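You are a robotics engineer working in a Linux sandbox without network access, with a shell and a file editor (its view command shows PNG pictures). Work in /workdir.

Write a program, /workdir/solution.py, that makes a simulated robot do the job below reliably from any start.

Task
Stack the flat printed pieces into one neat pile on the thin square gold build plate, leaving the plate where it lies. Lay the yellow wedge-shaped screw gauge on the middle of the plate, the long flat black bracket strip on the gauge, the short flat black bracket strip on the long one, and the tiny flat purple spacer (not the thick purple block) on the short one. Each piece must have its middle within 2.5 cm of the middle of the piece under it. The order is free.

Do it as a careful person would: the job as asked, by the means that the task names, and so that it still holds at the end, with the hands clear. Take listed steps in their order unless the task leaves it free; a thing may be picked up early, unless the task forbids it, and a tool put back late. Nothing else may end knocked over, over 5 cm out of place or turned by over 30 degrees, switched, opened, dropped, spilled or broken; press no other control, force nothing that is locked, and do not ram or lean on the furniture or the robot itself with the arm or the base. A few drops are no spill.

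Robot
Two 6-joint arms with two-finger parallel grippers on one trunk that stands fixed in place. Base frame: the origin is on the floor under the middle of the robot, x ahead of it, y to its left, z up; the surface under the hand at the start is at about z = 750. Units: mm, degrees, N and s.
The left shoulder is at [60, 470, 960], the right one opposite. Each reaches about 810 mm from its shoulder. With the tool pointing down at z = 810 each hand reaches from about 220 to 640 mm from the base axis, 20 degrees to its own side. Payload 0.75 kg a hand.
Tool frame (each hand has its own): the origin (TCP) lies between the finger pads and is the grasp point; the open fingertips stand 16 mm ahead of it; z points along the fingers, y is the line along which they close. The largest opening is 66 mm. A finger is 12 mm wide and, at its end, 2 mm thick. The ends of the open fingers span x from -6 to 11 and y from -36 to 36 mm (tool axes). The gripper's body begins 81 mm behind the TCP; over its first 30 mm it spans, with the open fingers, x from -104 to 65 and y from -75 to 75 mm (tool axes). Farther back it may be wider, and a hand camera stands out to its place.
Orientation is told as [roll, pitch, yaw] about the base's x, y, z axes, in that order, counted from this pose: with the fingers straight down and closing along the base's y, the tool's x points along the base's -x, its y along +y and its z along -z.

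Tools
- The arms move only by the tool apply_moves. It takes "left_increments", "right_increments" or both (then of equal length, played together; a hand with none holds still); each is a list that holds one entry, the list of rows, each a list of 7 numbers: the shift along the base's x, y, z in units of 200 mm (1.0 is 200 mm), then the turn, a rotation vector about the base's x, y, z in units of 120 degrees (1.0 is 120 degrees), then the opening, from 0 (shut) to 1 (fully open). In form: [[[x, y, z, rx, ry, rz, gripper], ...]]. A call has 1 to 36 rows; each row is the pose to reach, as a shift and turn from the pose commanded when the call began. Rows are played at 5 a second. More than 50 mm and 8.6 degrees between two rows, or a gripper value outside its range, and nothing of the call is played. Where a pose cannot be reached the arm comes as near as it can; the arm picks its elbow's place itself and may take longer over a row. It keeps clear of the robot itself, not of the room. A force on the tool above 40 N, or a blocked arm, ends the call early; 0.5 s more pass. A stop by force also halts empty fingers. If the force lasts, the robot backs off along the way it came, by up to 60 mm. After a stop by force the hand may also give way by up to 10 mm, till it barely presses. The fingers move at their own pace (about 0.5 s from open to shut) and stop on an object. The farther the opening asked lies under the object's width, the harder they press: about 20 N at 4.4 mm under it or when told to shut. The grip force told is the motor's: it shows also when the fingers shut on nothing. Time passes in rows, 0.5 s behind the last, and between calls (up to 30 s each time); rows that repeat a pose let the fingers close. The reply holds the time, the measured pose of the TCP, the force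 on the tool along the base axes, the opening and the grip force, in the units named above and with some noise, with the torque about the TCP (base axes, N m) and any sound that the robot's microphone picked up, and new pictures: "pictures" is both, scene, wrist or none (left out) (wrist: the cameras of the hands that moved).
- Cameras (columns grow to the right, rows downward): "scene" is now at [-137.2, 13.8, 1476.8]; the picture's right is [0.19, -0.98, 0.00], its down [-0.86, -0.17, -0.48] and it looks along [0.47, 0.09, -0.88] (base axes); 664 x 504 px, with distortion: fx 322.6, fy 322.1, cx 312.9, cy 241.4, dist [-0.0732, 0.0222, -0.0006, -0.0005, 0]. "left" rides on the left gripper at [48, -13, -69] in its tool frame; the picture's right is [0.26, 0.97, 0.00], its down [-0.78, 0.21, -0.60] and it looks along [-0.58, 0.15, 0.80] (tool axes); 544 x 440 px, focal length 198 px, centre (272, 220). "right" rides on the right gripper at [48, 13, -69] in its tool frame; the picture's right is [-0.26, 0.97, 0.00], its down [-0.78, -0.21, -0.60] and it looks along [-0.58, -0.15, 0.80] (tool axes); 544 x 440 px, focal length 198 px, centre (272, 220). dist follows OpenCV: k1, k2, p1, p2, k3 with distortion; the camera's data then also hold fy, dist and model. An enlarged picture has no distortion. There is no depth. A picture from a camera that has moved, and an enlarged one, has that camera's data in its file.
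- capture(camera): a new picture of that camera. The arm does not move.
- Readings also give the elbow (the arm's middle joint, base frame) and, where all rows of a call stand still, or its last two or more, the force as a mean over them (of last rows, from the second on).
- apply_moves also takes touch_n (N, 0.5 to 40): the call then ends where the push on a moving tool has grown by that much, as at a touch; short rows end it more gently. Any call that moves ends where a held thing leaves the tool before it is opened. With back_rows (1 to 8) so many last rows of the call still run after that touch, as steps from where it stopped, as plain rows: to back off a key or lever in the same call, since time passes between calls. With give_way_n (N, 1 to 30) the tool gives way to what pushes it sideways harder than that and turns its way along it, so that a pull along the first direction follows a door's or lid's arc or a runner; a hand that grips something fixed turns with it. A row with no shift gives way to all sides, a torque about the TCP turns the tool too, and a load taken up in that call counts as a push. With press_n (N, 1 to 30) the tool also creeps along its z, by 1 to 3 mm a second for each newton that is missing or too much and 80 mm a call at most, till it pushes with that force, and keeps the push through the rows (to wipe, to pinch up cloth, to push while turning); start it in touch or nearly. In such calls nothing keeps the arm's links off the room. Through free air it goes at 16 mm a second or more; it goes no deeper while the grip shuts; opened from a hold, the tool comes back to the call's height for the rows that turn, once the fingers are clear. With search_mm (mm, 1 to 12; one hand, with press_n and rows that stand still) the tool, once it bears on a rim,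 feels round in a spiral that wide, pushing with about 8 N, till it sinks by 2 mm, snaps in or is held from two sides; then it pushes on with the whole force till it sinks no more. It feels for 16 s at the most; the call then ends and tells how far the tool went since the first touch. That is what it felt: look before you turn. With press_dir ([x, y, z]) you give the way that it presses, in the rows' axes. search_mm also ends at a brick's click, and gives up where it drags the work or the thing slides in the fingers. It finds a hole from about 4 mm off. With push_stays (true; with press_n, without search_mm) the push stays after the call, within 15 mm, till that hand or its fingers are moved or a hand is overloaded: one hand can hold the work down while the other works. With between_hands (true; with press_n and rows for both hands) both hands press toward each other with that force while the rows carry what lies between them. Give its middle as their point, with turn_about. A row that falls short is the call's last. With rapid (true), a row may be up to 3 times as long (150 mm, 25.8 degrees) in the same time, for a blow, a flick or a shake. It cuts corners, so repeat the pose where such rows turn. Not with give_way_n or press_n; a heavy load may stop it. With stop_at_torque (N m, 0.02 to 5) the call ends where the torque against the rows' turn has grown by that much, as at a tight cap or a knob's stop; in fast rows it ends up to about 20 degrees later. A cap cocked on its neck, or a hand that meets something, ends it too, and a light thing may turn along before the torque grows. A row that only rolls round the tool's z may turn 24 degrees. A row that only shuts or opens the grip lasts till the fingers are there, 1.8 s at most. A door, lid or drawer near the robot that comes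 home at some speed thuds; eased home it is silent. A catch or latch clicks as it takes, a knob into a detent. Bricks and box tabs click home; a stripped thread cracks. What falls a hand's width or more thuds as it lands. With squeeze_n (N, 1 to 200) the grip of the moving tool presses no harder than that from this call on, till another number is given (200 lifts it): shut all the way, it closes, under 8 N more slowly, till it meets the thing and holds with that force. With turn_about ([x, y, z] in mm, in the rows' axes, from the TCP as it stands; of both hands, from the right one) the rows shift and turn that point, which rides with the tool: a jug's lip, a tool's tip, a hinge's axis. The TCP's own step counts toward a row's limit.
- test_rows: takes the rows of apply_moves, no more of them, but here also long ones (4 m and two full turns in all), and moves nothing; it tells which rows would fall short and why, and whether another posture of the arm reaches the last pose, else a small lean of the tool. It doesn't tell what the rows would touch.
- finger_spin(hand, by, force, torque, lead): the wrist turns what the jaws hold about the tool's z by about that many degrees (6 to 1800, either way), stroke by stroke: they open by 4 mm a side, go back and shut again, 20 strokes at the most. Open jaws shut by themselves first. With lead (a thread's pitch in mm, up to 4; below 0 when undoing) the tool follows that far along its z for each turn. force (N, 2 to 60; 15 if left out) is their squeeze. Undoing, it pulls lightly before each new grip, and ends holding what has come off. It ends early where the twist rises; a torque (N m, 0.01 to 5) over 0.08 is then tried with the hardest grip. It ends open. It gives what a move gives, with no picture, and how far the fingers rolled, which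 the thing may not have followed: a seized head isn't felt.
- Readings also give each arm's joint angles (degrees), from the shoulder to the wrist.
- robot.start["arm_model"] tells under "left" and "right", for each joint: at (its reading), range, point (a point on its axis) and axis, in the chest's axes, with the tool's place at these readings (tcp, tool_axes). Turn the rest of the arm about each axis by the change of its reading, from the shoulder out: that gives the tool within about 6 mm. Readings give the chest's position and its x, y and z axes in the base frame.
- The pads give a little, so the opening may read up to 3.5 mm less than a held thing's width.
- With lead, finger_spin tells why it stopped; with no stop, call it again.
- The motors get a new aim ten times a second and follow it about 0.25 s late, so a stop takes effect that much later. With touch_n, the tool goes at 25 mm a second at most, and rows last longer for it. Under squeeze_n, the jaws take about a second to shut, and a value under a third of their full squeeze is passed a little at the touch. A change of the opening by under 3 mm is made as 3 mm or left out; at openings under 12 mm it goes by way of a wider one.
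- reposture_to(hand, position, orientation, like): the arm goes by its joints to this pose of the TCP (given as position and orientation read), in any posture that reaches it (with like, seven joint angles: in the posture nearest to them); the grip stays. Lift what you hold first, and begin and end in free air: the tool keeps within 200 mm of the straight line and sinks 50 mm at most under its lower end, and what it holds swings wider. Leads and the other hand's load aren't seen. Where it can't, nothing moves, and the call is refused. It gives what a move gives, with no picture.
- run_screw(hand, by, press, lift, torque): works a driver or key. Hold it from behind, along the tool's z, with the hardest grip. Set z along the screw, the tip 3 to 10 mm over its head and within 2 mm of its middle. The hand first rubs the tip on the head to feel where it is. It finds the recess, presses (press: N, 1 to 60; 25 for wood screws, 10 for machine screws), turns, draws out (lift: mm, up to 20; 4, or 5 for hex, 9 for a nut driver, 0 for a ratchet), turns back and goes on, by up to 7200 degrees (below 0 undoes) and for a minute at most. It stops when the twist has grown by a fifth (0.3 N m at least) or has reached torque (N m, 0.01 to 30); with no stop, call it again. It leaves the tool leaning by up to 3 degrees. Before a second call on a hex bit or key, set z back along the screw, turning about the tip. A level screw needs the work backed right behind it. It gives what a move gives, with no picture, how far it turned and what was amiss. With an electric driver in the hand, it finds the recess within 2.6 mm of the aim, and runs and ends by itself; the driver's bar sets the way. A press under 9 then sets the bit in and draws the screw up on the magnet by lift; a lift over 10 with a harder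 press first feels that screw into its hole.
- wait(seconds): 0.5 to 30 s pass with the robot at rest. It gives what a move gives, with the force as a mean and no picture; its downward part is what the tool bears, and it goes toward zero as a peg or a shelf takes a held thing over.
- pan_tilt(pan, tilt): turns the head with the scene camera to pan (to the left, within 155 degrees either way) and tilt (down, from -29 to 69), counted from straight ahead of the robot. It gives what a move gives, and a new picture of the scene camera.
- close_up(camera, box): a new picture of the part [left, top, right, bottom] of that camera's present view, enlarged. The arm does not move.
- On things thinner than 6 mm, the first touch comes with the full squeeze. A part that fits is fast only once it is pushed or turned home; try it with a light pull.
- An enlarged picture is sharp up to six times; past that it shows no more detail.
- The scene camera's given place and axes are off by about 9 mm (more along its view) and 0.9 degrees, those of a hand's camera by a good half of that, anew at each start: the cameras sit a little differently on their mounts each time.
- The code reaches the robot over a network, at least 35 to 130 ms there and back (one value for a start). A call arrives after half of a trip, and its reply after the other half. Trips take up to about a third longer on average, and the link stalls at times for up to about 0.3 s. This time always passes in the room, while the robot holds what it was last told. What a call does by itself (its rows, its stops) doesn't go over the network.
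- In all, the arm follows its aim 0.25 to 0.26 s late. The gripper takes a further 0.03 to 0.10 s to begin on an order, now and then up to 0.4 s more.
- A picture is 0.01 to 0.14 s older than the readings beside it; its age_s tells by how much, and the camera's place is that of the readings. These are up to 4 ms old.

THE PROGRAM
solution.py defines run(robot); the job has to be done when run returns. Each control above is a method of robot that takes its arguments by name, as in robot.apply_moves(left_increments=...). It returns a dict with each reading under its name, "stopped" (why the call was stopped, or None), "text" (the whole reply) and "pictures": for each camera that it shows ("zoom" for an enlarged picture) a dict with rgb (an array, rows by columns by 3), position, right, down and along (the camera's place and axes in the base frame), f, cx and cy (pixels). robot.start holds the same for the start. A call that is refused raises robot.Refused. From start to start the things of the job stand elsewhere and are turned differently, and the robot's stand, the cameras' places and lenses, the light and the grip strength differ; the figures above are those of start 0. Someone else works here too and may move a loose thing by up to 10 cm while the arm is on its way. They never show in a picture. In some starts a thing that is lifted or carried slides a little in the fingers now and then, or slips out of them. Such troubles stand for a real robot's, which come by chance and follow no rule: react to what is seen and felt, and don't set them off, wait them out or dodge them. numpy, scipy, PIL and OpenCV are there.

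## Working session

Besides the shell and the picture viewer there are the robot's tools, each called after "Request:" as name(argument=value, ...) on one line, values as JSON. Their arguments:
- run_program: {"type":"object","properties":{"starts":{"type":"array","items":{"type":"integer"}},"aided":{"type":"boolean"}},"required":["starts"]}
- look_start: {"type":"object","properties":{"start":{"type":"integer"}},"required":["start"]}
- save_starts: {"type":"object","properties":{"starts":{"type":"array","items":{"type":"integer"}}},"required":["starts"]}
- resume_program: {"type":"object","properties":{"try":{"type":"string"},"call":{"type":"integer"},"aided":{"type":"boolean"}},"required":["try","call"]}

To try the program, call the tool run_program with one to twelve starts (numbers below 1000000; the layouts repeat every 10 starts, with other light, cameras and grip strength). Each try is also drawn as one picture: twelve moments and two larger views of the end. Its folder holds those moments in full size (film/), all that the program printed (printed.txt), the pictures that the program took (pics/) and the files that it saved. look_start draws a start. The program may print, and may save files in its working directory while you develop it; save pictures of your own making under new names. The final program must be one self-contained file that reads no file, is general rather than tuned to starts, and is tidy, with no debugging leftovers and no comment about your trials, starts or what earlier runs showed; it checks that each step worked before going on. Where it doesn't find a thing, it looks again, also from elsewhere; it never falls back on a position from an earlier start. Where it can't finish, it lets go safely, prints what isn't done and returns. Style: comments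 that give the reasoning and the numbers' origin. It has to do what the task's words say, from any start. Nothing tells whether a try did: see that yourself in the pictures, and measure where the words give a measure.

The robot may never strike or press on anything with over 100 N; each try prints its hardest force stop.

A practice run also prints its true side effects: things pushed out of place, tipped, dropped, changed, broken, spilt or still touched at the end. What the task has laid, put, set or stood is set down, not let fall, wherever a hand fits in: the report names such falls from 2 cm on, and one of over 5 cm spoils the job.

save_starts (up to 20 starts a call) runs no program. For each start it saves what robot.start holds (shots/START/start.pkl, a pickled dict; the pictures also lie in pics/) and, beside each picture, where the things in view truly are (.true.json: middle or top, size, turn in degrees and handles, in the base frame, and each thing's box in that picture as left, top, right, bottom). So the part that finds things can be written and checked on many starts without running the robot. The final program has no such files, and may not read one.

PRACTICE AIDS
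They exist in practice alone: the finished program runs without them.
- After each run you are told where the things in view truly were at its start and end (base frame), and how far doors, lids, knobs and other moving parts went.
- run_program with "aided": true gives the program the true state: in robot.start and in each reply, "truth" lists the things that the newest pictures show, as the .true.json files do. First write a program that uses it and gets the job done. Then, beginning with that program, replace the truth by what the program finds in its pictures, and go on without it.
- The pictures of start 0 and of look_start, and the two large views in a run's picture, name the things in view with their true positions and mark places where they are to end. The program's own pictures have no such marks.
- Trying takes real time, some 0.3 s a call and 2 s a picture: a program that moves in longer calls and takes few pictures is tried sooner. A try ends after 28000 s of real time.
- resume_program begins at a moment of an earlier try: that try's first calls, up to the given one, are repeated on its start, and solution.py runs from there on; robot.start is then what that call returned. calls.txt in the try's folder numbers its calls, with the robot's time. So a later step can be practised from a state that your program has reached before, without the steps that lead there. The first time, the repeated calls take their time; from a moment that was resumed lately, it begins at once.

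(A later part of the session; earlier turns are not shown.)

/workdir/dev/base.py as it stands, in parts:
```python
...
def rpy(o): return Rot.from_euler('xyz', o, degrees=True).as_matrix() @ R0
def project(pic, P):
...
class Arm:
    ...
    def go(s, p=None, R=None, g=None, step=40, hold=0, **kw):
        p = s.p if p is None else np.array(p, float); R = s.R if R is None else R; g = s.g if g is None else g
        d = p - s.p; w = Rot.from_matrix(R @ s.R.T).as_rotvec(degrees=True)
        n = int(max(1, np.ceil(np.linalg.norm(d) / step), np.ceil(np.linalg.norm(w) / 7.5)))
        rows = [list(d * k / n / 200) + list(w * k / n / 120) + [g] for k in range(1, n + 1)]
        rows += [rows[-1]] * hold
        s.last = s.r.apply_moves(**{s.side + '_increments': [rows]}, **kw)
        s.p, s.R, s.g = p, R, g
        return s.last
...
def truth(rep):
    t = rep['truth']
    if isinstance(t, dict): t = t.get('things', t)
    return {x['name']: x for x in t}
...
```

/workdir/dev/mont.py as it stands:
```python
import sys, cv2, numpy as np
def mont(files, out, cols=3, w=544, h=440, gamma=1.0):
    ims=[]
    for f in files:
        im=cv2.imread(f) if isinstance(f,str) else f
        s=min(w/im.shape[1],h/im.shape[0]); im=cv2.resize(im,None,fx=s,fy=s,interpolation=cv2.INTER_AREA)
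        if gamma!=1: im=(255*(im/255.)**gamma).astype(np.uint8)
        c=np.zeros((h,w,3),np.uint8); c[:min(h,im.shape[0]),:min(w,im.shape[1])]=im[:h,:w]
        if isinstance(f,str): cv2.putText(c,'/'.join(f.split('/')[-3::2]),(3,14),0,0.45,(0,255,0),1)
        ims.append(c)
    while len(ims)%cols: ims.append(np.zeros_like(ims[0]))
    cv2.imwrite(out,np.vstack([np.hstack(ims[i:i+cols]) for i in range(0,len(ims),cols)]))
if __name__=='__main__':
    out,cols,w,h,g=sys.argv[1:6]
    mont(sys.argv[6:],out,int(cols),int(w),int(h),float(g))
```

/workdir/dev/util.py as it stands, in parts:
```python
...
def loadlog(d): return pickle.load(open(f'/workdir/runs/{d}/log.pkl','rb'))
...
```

View /workdir/dev/m.png

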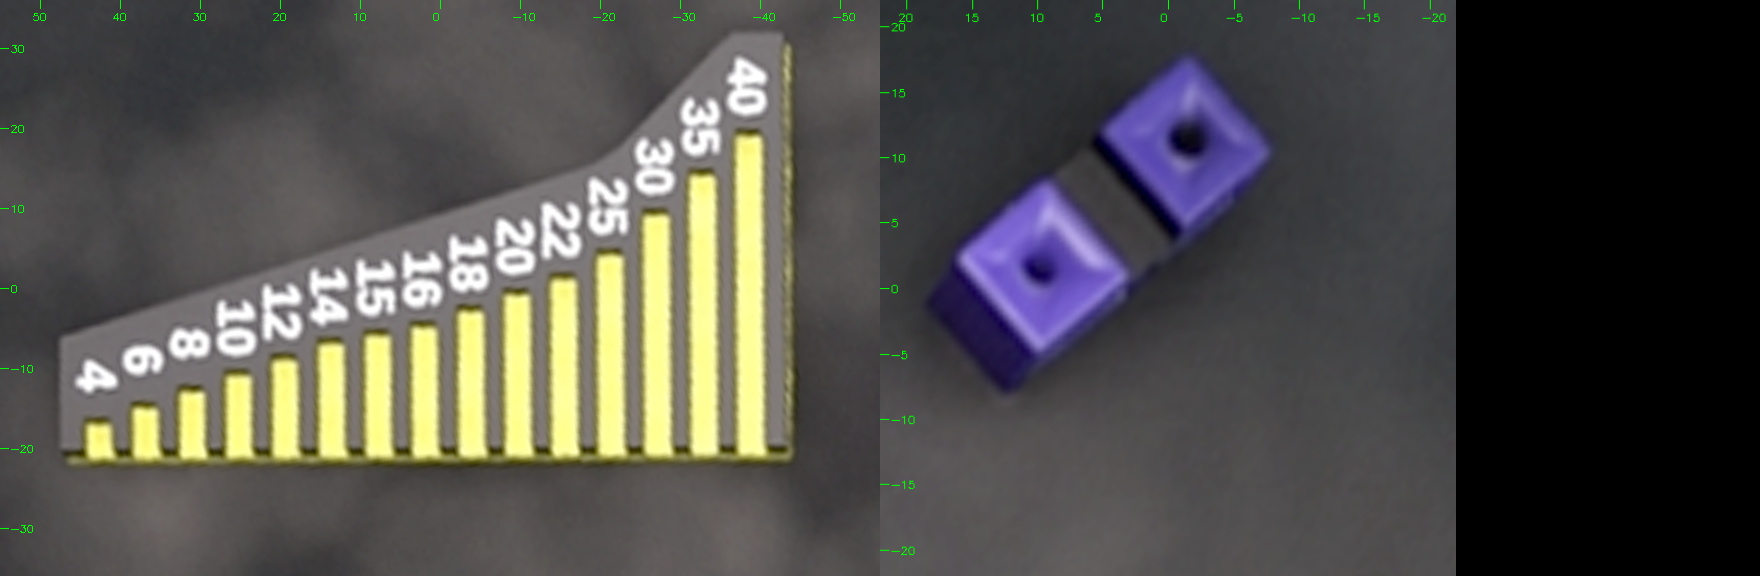

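View /workdir/dev/m2.png

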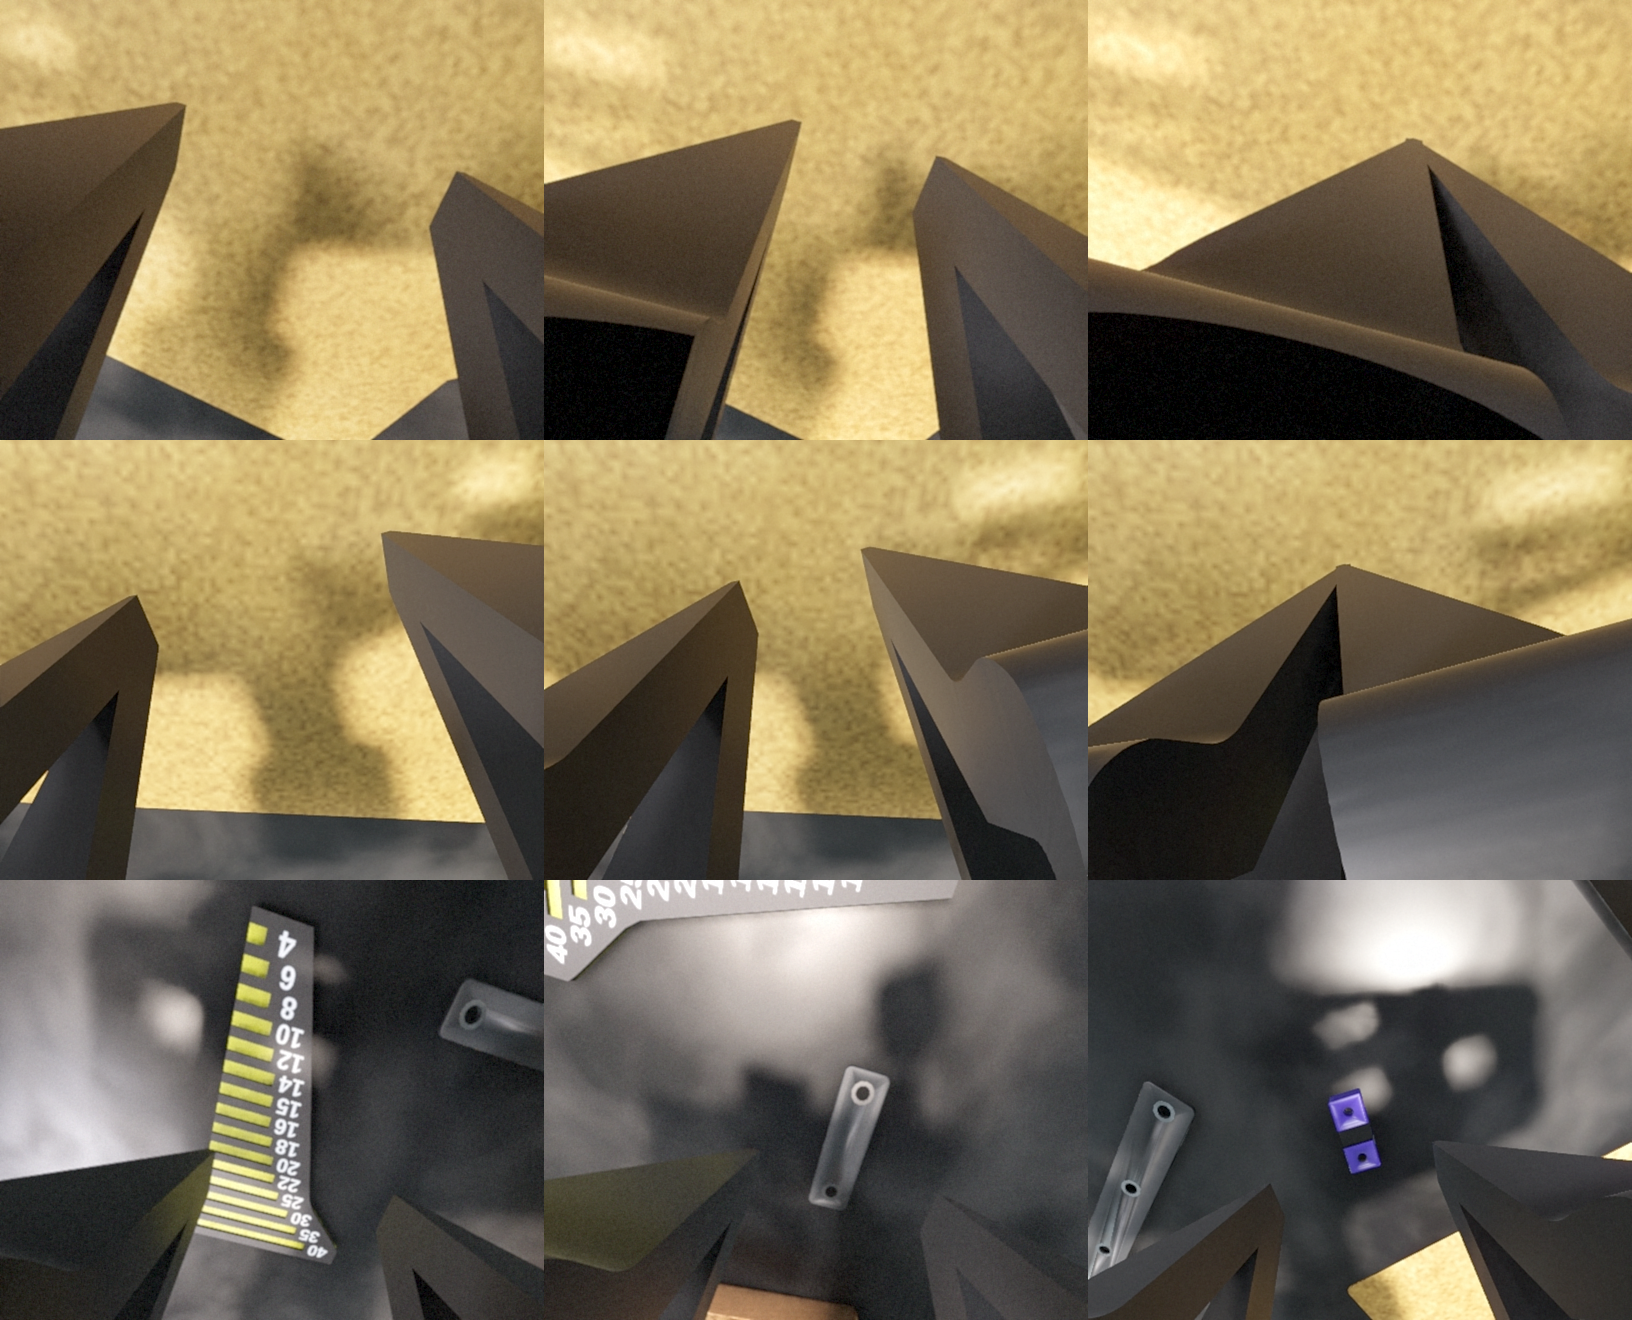

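```bash
cd /workdir && cat > dev/pnp.py <<'EOF'
from util import *
from scipy.optimize import least_squares
from scipy import ndimage as ndi
def gold_mask(rgb):
    f=cv2.GaussianBlur(rgb.astype(np.float32),(0,0),1.0)
    R,G,B=f[...,0],f[...,1],f[...,2]
    m=((R-B)>0.25*R)&(R>90)&(G>0.68*R)&(G<1.0*R)&(G-B>22)
    m=cv2.morphologyEx(m.astype(np.uint8),cv2.MORPH_OPEN,np.ones((5,5)))
    return m
def plate_poly(L=192.5,W=182,tab=7.5):
    # bbox-centred, tab toward +u
    a=-100+L
    return np.array([[-100,-W/2],[a,-W/2],[a,-34],[100,-25],[100,25],[a,34],[a,W/2],[-100,W/2]],float)
def segdist(P,poly):
    A=poly; B=np.roll(poly,-1,0); d=B-A; l=np.linalg.norm(d,axis=1); d=d/l[:,None]
    rel=P[:,None]-A; t=np.clip((rel*d).sum(2),0,l); dist=np.linalg.norm(rel-t[...,None]*d,axis=2)
    k=dist.argmin(1); n=np.stack([d[:,1],-d[:,0]],1)
    return (rel[np.arange(len(P)),k]*n[k]).sum(1), n[k], k, dist.min(1)
def camR(p): return np.array([p['right'],p['down'],p['along']]).T
def contour_pts(p):
    m=gold_mask(p['rgb']); cs,_=cv2.findContours(m,cv2.RETR_EXTERNAL,cv2.CHAIN_APPROX_NONE)
    if not cs: return np.zeros((0,2))
    c=max(cs,key=cv2.contourArea)[:,0].astype(float); h,w=m.shape
    t=np.roll(c,-4,0)-np.roll(c,4,0); t/=np.linalg.norm(t,axis=1)[:,None]+1e-9; n=np.stack([-t[:,1],t[:,0]],1)
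    ok=(c[:,0]>5)&(c[:,0]<w-6)&(c[:,1]>5)&(c[:,1]<h-6); c,n=c[ok][::2],n[ok][::2]
    g=cv2.GaussianBlur(p['rgb'].astype(np.float32)[...,0]**1.0,(0,0),0.7); s=np.arange(-4,4.01,0.25)
    Q=c[:,None]+s[None,:,None]*n[:,None]; v=ndi.map_coordinates(g,[Q[...,1],Q[...,0]],order=1)
    d=np.abs(np.gradient(v,axis=1)); d=np.maximum(d-0.5*d.max(1,keepdims=True),0)
    return c+((d*s).sum(1)/d.sum(1))[:,None]*n
def fit(p,centre,ang,L=192.5,freeL=False):
    c=contour_pts(p)
    if len(c)<100: return None
    rays=np.stack([(c[:,0]-p['cx'])/p['f'],(c[:,1]-p['cy'])/p['f'],np.ones(len(c))],1)
    Rp=np.array([[np.cos(ang),-np.sin(ang)],[np.sin(ang),np.cos(ang)]])
    def res(x,full=False):
        Rc=Rot.from_rotvec(x[:3],degrees=True).as_matrix()@camR(p); C=p['position']+x[3:6]
        d=rays@Rc.T; s=(751-C[2])/d[:,2]; P=C+d*s[:,None]
        e,n,k,dd=segdist((P[:,:2]-centre[:2])@Rp,plate_poly(x[6] if freeL else L))
        n=n@Rp.T; n3=np.c_[n,-(n*d[:,:2]).sum(1)/d[:,2]]; J=np.linalg.norm((n3@Rc)[:,:2],axis=1)*np.abs(s)/p['f']
        e=np.sign(e)*dd/J
        if full: return e,k
        return np.r_[e,x[:3]/30,x[3:6]/100,(x[6]-L)/50]
    x=np.r_[np.zeros(6),L]
    for sc in [8,3,1,0.5]:
        r=least_squares(res,x,loss='cauchy',f_scale=sc); x=r.x
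    e,k=res(x,True); inl=np.abs(e)<1
    cov=np.linalg.inv(r.jac.T@r.jac)*0.3**2
    return x,inl.mean(),np.bincount(k[inl],minlength=8),np.sqrt(np.diag(cov)),e[inl].std()
if __name__=='__main__':
    out=[]
    for s in map(int,sys.argv[2:]):
        log=loadlog(f'{sys.argv[1]}_start{s}'); T=truth(log[0][2])['gold build plate']; c=np.array(T['centre'])
        # which way is the tab
        p=log[0][2]['pictures']['scene']
        best=None
        for dy in [0,90,180,270]:
            sc=0
            for n,kw,r in log[1:]:
                for side in ['left','right']:
                    if n=='apply_moves' and side in r['pictures'] and sc<3e9 and r[side+'_position'][2]>900 and sc<4:
                        f=fit(r['pictures'][side],c,np.radians(T['yaw']+dy)); sc+=1+(f[1]*0.2 if f else 0)
            if best is None or sc>best[0]: best=(sc,dy)
        print('start',s,'tab',best)
        for n,kw,r in log[1:]:
            for side in ['left','right']:
                if n=='apply_moves' and side in r['pictures']:
                    p=r['pictures'][side]; f=fit(p,c,np.radians(T['yaw']+best[1]))
                    if f is None: continue
                    x,inl,cnt,sd,rms=f
                    if sd[:3].max()>0.3 or inl<0.5 or min(cnt[0],cnt[6],cnt[7],cnt[1]+cnt[5])<8: continue
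                    xl=fit(p,c,np.radians(T['yaw']+best[1]),freeL=True)
                    dR=Rot.from_rotvec(x[:3],degrees=True).as_matrix(); tcp=np.array(r[side+'_position'])
                    dt=p['position']+x[3:6]+dR@(tcp-p['position'])-tcp
                    out.append(dict(start=s,side=side,x=x,dt=dt,rep={k:v for k,v in r.items() if k!='pictures'},pic={k:v for k,v in p.items() if k!='rgb'},sd=sd,L=xl[0][6],sdL=xl[3][6],model=log[0][2]['arm_model'][side]))
                    print(side[0],np.round(x[:3],1),np.round(dt,1),'L %.1f+-%.1f'%(xl[0][6],xl[3][6]),'rms %.2f'%rms,np.round(np.array(r[side+'_joint angles'])[[0,1,3,4,5,6]]).astype(int))
    pickle.dump(out,open(f'/workdir/dev/pnp_{sys.argv[1]}.pkl','wb'))
EOF
cd dev && time python3 pnp.py 003 1 4 6 8 2>&1 | head -90
```

```text
numpy/_core/_methods.py:222: RuntimeWarning: Degrees of freedom <= 0 for slice
  ret = _var(a, axis=axis, dtype=dtype, out=out, ddof=ddof,
numpy/_core/_methods.py:180: RuntimeWarning: invalid value encountered in divide
  arrmean = um.true_divide(arrmean, div, out=arrmean,
numpy/_core/_methods.py:214: RuntimeWarning: invalid value encountered in scalar divide
  ret = ret.dtype.type(ret / rcount)
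start 1 tab (np.float64(4.4701197982685015), 90)
l [ 0.3 -0.2 -3.4] [ 8.9 -4.2 -6.8] L 134.5+-2.4 rms 0.23 [60 34 76  0 69 46]
l [ 0.7 -0.3 -3.3] [ 7.8 -6.8 -7.1] L 199.9+-0.0 rms 0.18 [62 39 55  0 85 34]
l [-0.  -0.  -3.1] [ 9.7 -2.5 -7.9] L 203.9+-20.3 rms 0.15 [58 50 47 -1 83 90]
l [ 1.4 -0.5 -3.1] [ 8.9 -7.  -6.2] L 199.9+-0.1 rms 0.14 [ 66  28  79 -10  64  44]
start 4 tab (np.float64(4.187473531137544), 180)
r [-0.3 -7.5  1.1] [-22.7  13.2  -0.2] L 172.7+-0.2 rms 0.30 [ 66  23  95 -10  49  36]
start 6 tab (np.float64(4.406588414580552), 90)
l [-0.9 -2.4  4.4] [-4.9 -0.1  5.7] L 199.9+-0.1 rms 0.20 [62 51 34  0 95 62]
l [-0.9 -3.2  3.4] [-5.4 -1.1  5. ] L 191.8+-0.2 rms 0.17 [58 48 58 -1 77 85]
r [0.5 0.2 1. ] [-8.1 10.6  2.1] L 199.9+-0.1 rms 0.17 [ 50   3 124  -7  40  24]
start 8 tab (np.float64(4.346387578616352), 270)
l [-2.4  1.3  1.6] [ 1.1 -2.8 -1.3] L 192.0+-0.1 rms 0.23 [51 50 35  0 94 51]
r [-0.6  2.3 -1.5] [ 4.8 -5.7 -9.2] L 192.1+-0.1 rms 0.23 [48 50 36  0 94 47]
r [-6.7  1.4 -2. ] [-8.6  9.8 21.7] L 202.8+-0.3 rms 0.25 [ 39  30  78   1  74 -44]
r [ 0.4  0.7 -2.2] [  1.1  -4.  -12.3] L 192.0+-0.1 rms 0.28 [39 37 73  1 72 16]
real	0m16.175s
user	0m15.977s
sys	0m0.376s
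```

```bash
cd /workdir/dev && python3 - <<'EOF'
import re
s=open('pnp.py').read()
a=s.index("        # which way is the tab"); b=s.index("        for n,kw,r in log[1:]:\n            for side in ['left','right']:\n                if n=='apply_moves' and side in r['pictures']:\n")
s=s[:a]+"        best=(0,270); print('start',s)\n"+s[b:]
s=s.replace("192.5","192.0")
s=s.replace("def contour_pts(p):","""def finger_mask(p,r,side,grow=6):
    w=r[side+'_gripper_width']/2; R=rpy(r[side+'_orientation']); t=np.array(r[side+'_position']); m=np.zeros(p['rgb'].shape[:2],np.uint8)
    for sg in (1,-1):
        P=[(x,sg*y,z) for x,y,z in [(6+grow,w-grow,16+grow),(6+grow,w+2+grow,16+grow),(-12,w-grow,16),(18+grow,w-grow,-40),(18+grow,w+45+grow,-35),(-20,w-grow,-50),(-20,w+50,-50)]]
        uv=project(p,np.array(P)@R.T+t); cv2.fillConvexPoly(m,cv2.convexHull(uv.astype(np.int32)),1)
    return m
def contour_pts(p):""")
s=s.replace("c,n=c[ok][::2],n[ok][::2]","ok&=p['fm'][c[:,1].astype(int),c[:,0].astype(int)]==0; c,n=c[ok][::2],n[ok][::2]")
s=s.replace("p=r['pictures'][side]; f=","p=r['pictures'][side]; p['fm']=finger_mask(p,r,side); f=")
s=s.replace("if sd[:3].max()>0.3 or inl<0.5 or min(cnt[0],cnt[6],cnt[7],cnt[1]+cnt[5])<8: continue","if sd[:3].max()>0.4 or inl<0.7: continue")
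s=s.replace("k!='rgb'","k not in('rgb','fm')").replace("'L %.1f+-%.1f'%(xl[0][6],xl[3][6]),'rms %.2f'%rms,","'sd %.2f'%sd[:3].max(),")
open('pnp.py','w').write(s)
EOF
python3 -W ignore pnp.py 003 1 4 6 8 2>&1 | head -100
```

```text
start 1
l [-1.1 -0.2 -3. ] [ 1.1 -0.8 -8.1] sd 0.28 [66 53 51  0 76 66]
l [-1.  -0.3 -3.1] [ 1.  -1.1 -8.3] sd 0.28 [66 53 51  0 76 66]
l [ 0.1 -0.2 -3.4] [ 1.3 -3.6 -7.5] sd 0.14 [60 34 76  0 69 46]
l [ 0.6 -0.4 -3.2] [ 0.  -6.1 -7.3] sd 0.17 [62 39 55  0 85 34]
l [ 0.4 -1.4 -2.9] [-0.7 -5.3 -7.3] sd 0.08 [65 33 73 -1 61  6]
l [-0.1 -0.1 -3.2] [ 1.3 -3.  -8.5] sd 0.21 [66 45 53 -1 82 82]
l [-0.5 -0.7 -3.2] [-1.6 -2.6 -8.1] sd 0.16 [ 62  51  46   1  82 -20]
l [-0.5 -0.6 -3.3] [-1.7 -3.1 -8.3] sd 0.20 [ 61  49  44   1  90 -20]
l [-1.   0.7 -4. ] [  6.9  -1.  -12.1] sd 0.35 [57 27 81 -1 74 70]
l [ 1.2 -0.6 -3.1] [ 0.9 -5.9 -6.8] sd 0.13 [ 66  28  79 -10  64  44]
l [ 0.2 -1.9 -2.8] [-2.3 -4.  -8.2] sd 0.16 [60 24 98 -9 46 31]
r [-0.4 -2.3  4.7] [1.6 0.8 2.8] sd 0.36 [42 27 89  0 65 42]
start 4
r [-0.1  0.5 -0.9] [3.7 0.8 4.5] sd 0.15 [61 28 75  0 77 61]
r [-1.4  1.2 -0.9] [4.4 4.8 4.9] sd 0.22 [63 34 87  0 59 64]
r [-1.4  1.1 -0.9] [4.3 4.7 4.9] sd 0.21 [63 34 87  0 59 64]
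r [-0.5  0.6 -1. ] [4.3 2.6 4.9] sd 0.15 [62 25 86  0 71 59]
r [ 0.3  0.4 -0.9] [3.8 3.1 4.7] sd 0.37 [ 57   5 126 -14  36  45]
r [-0.2  0.  -0.9] [1.4 5.5 4.7] sd 0.10 [54 26 88  1 66 -4]
r [ 0.1  0.5 -1. ] [0.7 4.7 5. ] sd 0.19 [ 55   9 118  10  41 -29]
r [ 0.3  0.6 -1.1] [1.9 2.6 5.8] sd 0.07 [ 66  23  95 -10  49  36]
r [-0.1  0.6 -1. ] [3.9 3.2 4.8] sd 0.11 [63 28 76  0 76 36]
start 6
l [-1.  -2.6  4.5] [-6.6 -7.5  5.3] sd 0.20 [62 51 34  0 95 62]
l [-1.1 -2.5  3.6] [-7.3 -8.5  5.4] sd 0.09 [64 53 50  0 76 64]
l [-1.5 -2.5  3.7] [-7.1 -7.7  5.5] sd 0.19 [64 53 50  0 76 64]
l [-2.8 -2.3  3.8] [-6.9 -4.5  6.1] sd 0.34 [64 53 50  0 76 64]
l [-2.8 -2.3  3.8] [-6.9 -4.9  6. ] sd 0.33 [64 53 51 -1 76 64]
l [-1.1 -2.7  3.3] [-6.6 -5.7  2.5] sd 0.26 [56 26 87  0 69 47]
l [-1.4 -1.7  3.2] [-9. -6.  6.] sd 0.08 [65 34 75 -5 58 19]
l [-1.7 -1.5  2.4] [-10.3  -7.4   6.1] sd 0.11 [ 60  27  98 -10  43  33]
l [-0.5 -2.4  4. ] [-5.7 -5.   5.3] sd 0.12 [65 49 48  0 84 -4]
l [-0.5 -2.7  3.9] [-5.8 -4.5  4.9] sd 0.12 [64 48 52  0 82 -6]
l [-1.6 -2.4  3.8] [-5.4 -9.4  6.5] sd 0.35 [66 50 49 -1 81 95]
r [-0.1  0.7  1.2] [-4.7  8.1  4.3] sd 0.22 [60 37 81  0 61 60]
r [0.  0.6 1.1] [-4.7  7.8  4.4] sd 0.21 [60 37 81  0 61 60]
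r [0.2 0.7 1.3] [-10.1  -1.1   4.2] sd 0.26 [ 47  24  81   1  76 -26]
r [0.7 0.6 1.1] [-0.3  8.4  5.1] sd 0.20 [ 50  14 102  -1  65  70]
r [ 0.6 -0.1  1. ] [-9.6  3.3  1.3] sd 0.12 [ 50   3 124  -7  40  24]
start 8
l [-2.3  1.5  1.6] [ 2.3 -3.  -1.2] sd 0.18 [51 50 35  0 94 51]
l [-2.4  1.5  2.4] [ 2.2 -2.5 -1.1] sd 0.09 [52 53 51  0 76 52]
l [-2.4  1.5  2.5] [ 2.3 -2.6 -1.1] sd 0.09 [52 53 51  0 76 52]
l [-2.2  1.6  2.5] [ 2.5 -2.6 -0.7] sd 0.13 [52 53 51  0 76 52]
l [-1.8  1.5  2.5] [ 2.4 -3.3 -0.2] sd 0.16 [52 53 50  0 76 52]
l [-3.7  1.3  2. ] [ 1.3  2.1 -3.3] sd 0.24 [48 52 45  0 84 68]
l [-5.6  1.4  1.4] [ 0.3 10.4 -7.6] sd 0.39 [50 51 33  0 96 76]
l [-2.6  0.1  2.5] [-0.4 -6.5  2.7] sd 0.14 [ 39  39  62   7  68 -25]
l [-2.9  0.4  3. ] [ 2.  -4.8 -0.1] sd 0.19 [42 24 91  2 51 -2]
l [-2.6  1.2  2.8] [ 2.6 -3.1  0.1] sd 0.10 [51 42 70 -6 55 25]
r [-0.   2.3 -1.9] [ 5.5 -7.3 -9.1] sd 0.11 [49 52 52  0 75 49]
r [ 0.6  2.5 -1.9] [ 5.8 -8.7 -9.4] sd 0.15 [49 53 52  0 75 49]
r [-0.   2.  -2.2] [ 6.5  1.1 -8.2] sd 0.26 [ 31  18 101   4  48 -10]
r [ 2.   0.6 -2.3] [  1.2  -6.7 -14.2] sd 0.39 [39 37 73  1 72 16]
```

```bash
cd /workdir/dev && cat > kin.py <<'EOF'
from pnp import *
J=[0,1,3,4,5,6]
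class Kin:
    def __init__(s,m):
        s.at=np.array(m['at'])[J]; s.pt=np.array(m['point'])[J]+[0,0,960]; s.ax=np.array(m['axis'])[J]; s.ax/=np.linalg.norm(s.ax,axis=1)[:,None]
        s.tcp=np.array(m['tcp'])+[0,0,960]; s.R=Rot.from_matrix(np.array(m['tool_axes']).T).as_matrix()
    def fk(s,q):
        R=np.eye(3); t=np.zeros(3); Rs=Rot.from_rotvec(s.ax*(q-s.at)[:,None],degrees=True).as_matrix()
        for Rj,p in zip(Rs,s.pt):
            t=t+R@(p-Rj@p); R=R@Rj
        return R@s.tcp+t,R@s.R
    def ik(s,p,R,q0):
        def f(q):
            a,b=s.fk(q); return np.r_[a-p,Rot.from_matrix(b@R.T).as_rotvec()*200]
        return least_squares(f,q0).x
def true_tool(K,rep,side,dq):
    q=np.array(rep[side+'_joint angles'])[J]; p0,R0_=K.fk(q); p1,R1=K.fk(q+dq); D=R1@R0_.T
    return np.array(rep[side+'_position'])+p1-p0, D@rpy(rep[side+'_orientation'])
if __name__=='__main__':
  for s in [1,4,6,8]:
    log=loadlog(f'003_start{s}'); T=truth(log[0][2])['gold build plate']; c=np.array(T['centre']); ang=np.radians(T['yaw']-90)
    for side in ['left','right']:
        K=Kin(log[0][2]['arm_model'][side]); V=[]
        for n,kw,r in log[1:]:
            if n=='apply_moves' and side in r['pictures']:
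                p=r['pictures'][side]; p['fm']=finger_mask(p,r,side); pts=contour_pts(p)
                if len(pts)<80 or (gold_mask(p['rgb']).sum()<8000): continue
                Rt=rpy(r[side+'_orientation']); V.append((r,p,np.stack([(pts[:,0]-p['cx'])/p['f'],(pts[:,1]-p['cy'])/p['f'],np.ones(len(pts))],1)[::2],Rt.T@(p['position']-r[side+'_position']),Rt.T@camR(p)))
        def one(x,v,extra=np.zeros(6)):
            r,p,rays,ct,Rc=v; t,R=true_tool(K,r,side,x[:6]); C=t+R@(ct+x[6:9])+extra[3:]; Rc=Rot.from_rotvec(extra[:3],degrees=True).as_matrix()@R@Rot.from_rotvec(x[9:12],degrees=True).as_matrix()@Rc
            a=ang+np.radians(x[14]); Rp=np.array([[np.cos(a),-np.sin(a)],[np.sin(a),np.cos(a)]])
            d=rays@Rc.T; s_=(751-C[2])/d[:,2]; P=C+d*s_[:,None]
            e,n,k,dd=segdist((P[:,:2]-c[:2]-x[12:14])@Rp,plate_poly())
            n=n@Rp.T; n3=np.c_[n,-(n*d[:,:2]).sum(1)/d[:,2]]; Jc=np.linalg.norm((n3@Rc)[:,:2],axis=1)*np.abs(s_)/p['f']
            return np.sign(e)*dd/Jc
        pri=np.r_[[2]*6,[3]*3,[.4]*3,.4,.4,.3]
        f=lambda x: np.r_[np.concatenate([one(x,v) for v in V]),np.repeat(x/pri*0.3,30)]
        x=np.zeros(15)
        for sc in [8,2,0.7]: x=least_squares(f,x,loss='cauchy',f_scale=sc,max_nfev=25).x
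        print(s,side,len(V),'dq',np.round(x[:6],2),'cam',np.round(x[6:12],2),'plate',np.round(x[12:],1))
        print('    med px',np.round([np.median(np.abs(one(x,v))) for v in V],1))
        q=None; E=[]
        cmd=np.array(log[0][2][side+'_position']); Rc=rpy(log[0][2][side+'_orientation']); qprev=np.array(log[0][2][side+'_joint angles'])[J]
        for n,kw,r in log[1:]:
            if n=='apply_moves' and side+'_increments' in kw:
                row=np.array(kw[side+'_increments'][0][-1]); cmd=cmd+row[:3]*200; Rc=Rot.from_rotvec(row[3:6]*120,degrees=True).as_matrix()@Rc
                qm=np.array(r[side+'_joint angles'])[J]; qc=K.ik(cmd,Rc,qm); E.append(np.r_[qm-qc,np.sign(qm-qprev)*(abs(qm-qprev)>2)]); qprev=qm
        E=np.array(E)
        print('    lag up  ',[ '%.2f/%.2f'%(E[E[:,6+j]>0,j].mean(),E[E[:,6+j]>0,j].std()) for j in range(6)]); print('    lag down',['%.2f/%.2f'%(E[E[:,6+j]<0,j].mean(),E[E[:,6+j]<0,j].std()) for j in range(6)])
EOF
time python3 -W ignore kin.py
```

```text
1 left 21 dq [ 0. -0. -0. -0.  0. -0.] cam [-0. -0.  0. -0.  0. -0.] plate [-0.  0. -0.]
    med px [ 3.4  8.1  8.9  8.9  9.1  5.9  3.1  4.4  3.4  4.4  4.4  3.1  5.2  3.4
  3.9  3.3  4.2  4.   4.   8.6 12.7]
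    lag up   ['-0.20/0.18', '-1.14/0.27', '0.07/0.92', '0.23/0.81', '-0.22/0.87', '-0.18/0.29']
    lag down ['0.01/0.31', '1.25/0.89', '1.25/0.83', '-0.17/0.30', '0.14/0.84', '-0.15/0.44']
1 right 21 dq [-0. -0.  0. -0.  0. -0.] cam [-0.  0.  0.  0.  0. -0.] plate [-0.  0. -0.]
    med px [ 4.2 18.5 19.1 13.1 14.  18.1  8.6  7.2  5.  33.2  8.2  7.9  7.1 60.8
  9.6 52.9 17.3  7.2 90.7  4.4  8. ]
    lag up   ['-0.27/0.23', '-0.70/0.30', '-0.38/0.37', '0.04/0.75', '-0.26/0.41', '0.09/0.53']
    lag down ['0.20/0.38', '1.33/0.41', '0.68/0.34', '-0.15/0.41', '0.35/0.44', '-0.15/0.48']
4 left 21 dq [ 0. -0. -0.  0. -0.  0.] cam [-0. -0. -0.  0. -0.  0.] plate [ 0. -0. -0.]
    med px [ 10.5   9.1  12.4  34.2  37.4   3.9   8.5   7.4   7.   11.    1.5   7.1
   4.8   1.2   5.4   2.6  13.5   0.8  13.7 178.7 188.3]
    lag up   ['-0.32/0.35', '-0.72/0.31', '-0.39/0.59', '0.58/0.94', '-0.18/0.63', '0.23/0.75']
    lag down ['0.17/0.41', '1.21/0.51', '0.73/0.70', '0.25/1.13', '0.82/0.73', '-0.51/0.38']
4 right 21 dq [ 0. -0.  0. -0.  0.  0.] cam [-0.  0.  0. -0. -0.  0.] plate [-0. -0.  0.]
    med px [ 2.1  4.8  5.4  3.2  3.2  3.1  7.8  5.4  5.4  8.4  3.6  2.9  7.2  8.4
 12.2  5.8  2.4  1.9  1.7  8.9 13.7]
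    lag up   ['-0.26/0.21', '-0.89/0.29', '-0.10/0.32', '0.83/0.63', '-0.18/0.46', '-0.01/0.56']
    lag down ['0.18/0.35', '1.05/0.36', '0.71/0.40', '0.06/0.77', '0.38/0.37', '-0.33/0.62']
6 left 19 dq [-0. -0.  0.  0.  0.  0.] cam [ 0.  0. -0.  0.  0.  0.] plate [ 0.  0. -0.]
    med px [  6.4  11.9  13.2  15.4  15.4  11.1   3.   16.9  11.7   5.9  12.6  12.5
   3.7   4.    4.6  12.8   8.8   6.5 472.4]
    lag up   ['-0.17/0.24', '-0.49/0.26', '-0.06/0.56', '-0.04/0.54', '-0.18/0.57', '0.01/0.18']
    lag down ['0.09/0.30', '1.39/0.35', '0.95/0.50', '-0.49/0.37', '0.16/0.66', '-0.02/0.51']
6 right 17 dq [-0.12 -0.2  -0.32  0.62 -0.04  0.05] cam [ 0.26  0.09  0.    0.16 -0.1  -0.06] plate [-0.1 -0.6 -0.2]
    med px [ 7.  16.2 13.5 11.4 13.2  1.1 12.   2.5  9.9  4.5  5.3  7.3  4.1  7.5
  3.6 16.4  4.6]
    lag up   ['-0.14/0.31', '-1.20/0.27', '-0.25/0.64', '0.52/1.16', '0.30/0.84', '-0.00/0.84']
    lag down ['0.16/0.30', '0.65/0.31', '0.76/0.59', '0.58/0.49', '0.83/0.94', '-0.35/0.66']
8 left 19 dq [-0.   -0.04 -0.   -0.02 -0.01  0.02] cam [ 0.    0.04 -0.01 -0.05 -0.    0.  ] plate [-0.  0. -0.]
    med px [ 5.5  5.8  7.9  8.2  8.4  7.7  4.8 14.   6.6  6.6  8.4 11.2  6.9  8.7
  8.2 13.9 13.9  9.9 15.9]
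    lag up   ['-0.30/0.17', '-0.85/0.41', '-0.00/0.96', '1.26/0.24', '0.03/1.14', '-0.22/0.28']
    lag down ['-0.11/0.25', '1.33/0.52', '0.88/1.10', '1.12/0.10', '0.17/0.77', '-0.58/0.40']
8 right 20 dq [-0.11 -0.01  0.71 -0.03 -0.02 -0.01] cam [-0.75  0.15  0.05 -0.    0.19 -0.01] plate [0. 0. 0.]
    med px [ 2.2 30.9  8.2 14.4 10.1  2.8  1.6  8.8  4.2  2.3  6.6  2.2  3.9  1.5
  7.6 14.4  9.7  9.6 56.9  1.9]
    lag up   ['-0.16/0.25', '-1.22/0.45', '0.56/0.91', '1.11/0.39', '-0.58/0.90', '-0.28/0.44']
    lag down ['-0.17/0.21', '1.25/0.66', '1.51/0.97', '0.16/0.72', '0.01/0.77', '-0.62/0.51']
real	0m9.529s
user	0m14.553s
sys	0m0.545s
```

```bash
cd /workdir/dev && cat >> util.py <<'EOF'
def irls(f,x0,sigma,scales,noise=0.3,mean=None):
    x=x0.copy(); mean=x0.copy() if mean is None else mean
    for sc in scales:
        r=f(x); Jm=np.stack([(f(x+np.eye(len(x))[i]*1e-3)-r)/1e-3 for i in range(len(x))],1)
        w=1/(1+(r/sc)**2)**2/max(sc,1)**2/noise**2
        H=Jm.T@(Jm*w[:,None])+np.diag(1/sigma**2)
        x=x-np.linalg.solve(H,Jm.T@(w*r)+(x-mean)/sigma**2)
    return x,np.linalg.inv(H)
EOF
python3 - <<'EOF'
s=open('kin.py').read()
a=s.index("        f=lambda x: np.r_[np.concat"); b=s.index("        q=None; E=[]")
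s=s[:a]+"""        x,cov=irls(lambda x: np.concatenate([one(x,v) for v in V]),np.zeros(15),pri,[30,20,15,10,6,4,3,2,2,1.5,1.5,1,1,1],noise=2)
        print(s,side,len(V),'dq',np.round(x[:6],2),'cam',np.round(x[6:12],2),'plate',np.round(x[12:],1))
        print('    med px',*np.round([np.median(np.abs(one(x,v))) for v in V],1))
        ex=[]
        for v in V:
            e,cv=irls(lambda e: one(x,v,e),np.zeros(6),np.r_[[2]*3,[6]*3],[4,3,2,1,1,1],noise=0.4)
            if np.sqrt(np.diag(cv))[:3].max()<0.2 and np.median(np.abs(one(x,v,e)))<0.4: ex.append(e)
        if ex: print('    extra rms',len(ex),np.round(np.sqrt((np.array(ex)**2).mean(0)),2))
"""
open('kin.py','w').write(s)
EOF
time python3 -W ignore kin.py
```

```text
1 left 21 dq [ 0.01  0.03  0.02  0.01 -0.01 -0.02] cam [-0.01 -0.    0.01 -0.02 -0.   -0.  ] plate [-0. -0.  0.]
    med px 3.4 8.0 8.7 8.6 8.9 5.7 3.0 4.3 3.3 4.3 4.1 3.5 5.2 3.5 3.7 3.1 3.9 3.9 3.8 8.3 11.6
    extra rms 2 [0.8  1.11 2.96 0.83 6.52 5.28]
1 right 21 dq [ 0.93 -0.49 -0.13 -2.35  0.07 -1.75] cam [ 2.27  0.56 -1.53 -0.07 -0.47  0.18] plate [-0.1  0.4 -0.2]
    med px 0.6 0.8 8.4 0.6 0.7 2.7 0.9 1.3 1.3 27.0 2.2 0.7 1.3 52.6 1.4 46.1 12.2 1.3 92.4 0.8 4.2
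    extra rms 2 [0.27 0.33 0.88 0.52 1.19 0.8 ]
4 left 21 dq [-0.09  0.08 -0.05  0.04 -0.09  0.09] cam [-0.02 -0.02 -0.03  0.07 -0.05  0.  ] plate [ 0.  0. -0.]
    med px 10.5 8.9 11.7 37.4 40.5 2.5 10.2 6.8 6.7 10.7 1.1 7.1 3.5 0.9 5.4 1.9 13.4 0.5 14.1 179.4 189.4
    extra rms 3 [1.64 0.65 0.24 3.9  5.02 4.36]
4 right 21 dq [ 0.32  0.   -0.28 -0.03  0.24  1.47] cam [-4.79  0.06 -3.73  0.16  0.18  0.04] plate [ 0.1  0.1 -0.1]
    med px 0.2 0.4 0.4 0.2 0.2 0.2 0.3 0.4 0.3 0.3 0.1 0.2 0.3 0.2 10.5 0.2 0.1 0.3 0.3 0.1 0.3
    extra rms 4 [0.12 0.35 0.07 1.47 0.56 0.23]
6 left 19 dq [ 0.73 -0.6   0.01 -0.98 -1.13  2.28] cam [ 1.36 -1.31 -0.15  0.21  0.42 -0.74] plate [ 0.5  0.3 -0.5]
    med px 1.4 0.9 1.3 2.3 2.4 1.4 2.3 1.2 2.5 1.1 1.3 1.7 1.6 1.7 1.1 1.2 2.4 1.3 447.7
    extra rms 7 [0.34 1.16 1.04 4.98 2.72 1.38]
6 right 17 dq [-0.2   0.26 -0.08  0.58  0.16 -0.93] cam [ 4.5   6.44 -6.27 -0.66 -0.03 -0.1 ] plate [-0.1 -0.  -0.5]
    med px 0.6 0.3 0.5 0.2 0.2 0.5 18.0 0.1 0.3 0.3 0.1 0.3 0.3 0.2 0.3 0.6 0.3
    extra rms 1 [0.03 0.05 0.02 0.2  0.03 0.15]
8 left 19 dq [-0.49  0.09 -0.18  2.48 -0.71  0.99] cam [-3.93  2.1   0.88  0.25 -0.02 -0.05] plate [ 0.6 -0.7 -0.3]
    med px 0.2 0.2 0.2 0.2 0.3 0.3 0.5 0.2 0.2 0.7 0.5 0.3 0.5 0.6 0.1 0.2 0.1 0.5 0.2
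    extra rms 6 [0.18 0.51 0.12 2.07 0.69 0.23]
8 right 20 dq [-0.22  0.23  0.03  0.02  0.01 -0.1 ] cam [-0.   -0.02  0.01  0.14 -0.02 -0.01] plate [ 0. -0. -0.]
    med px 3.9 32.9 7.7 16.0 6.6 2.7 2.6 6.2 5.3 3.8 3.1 1.9 2.2 2.3 9.0 8.5 4.6 5.6 59.5 2.7
    extra rms 3 [0.51 2.18 1.68 6.66 5.36 4.88]
real	0m12.122s
user	0m11.944s
sys	0m0.280s
```

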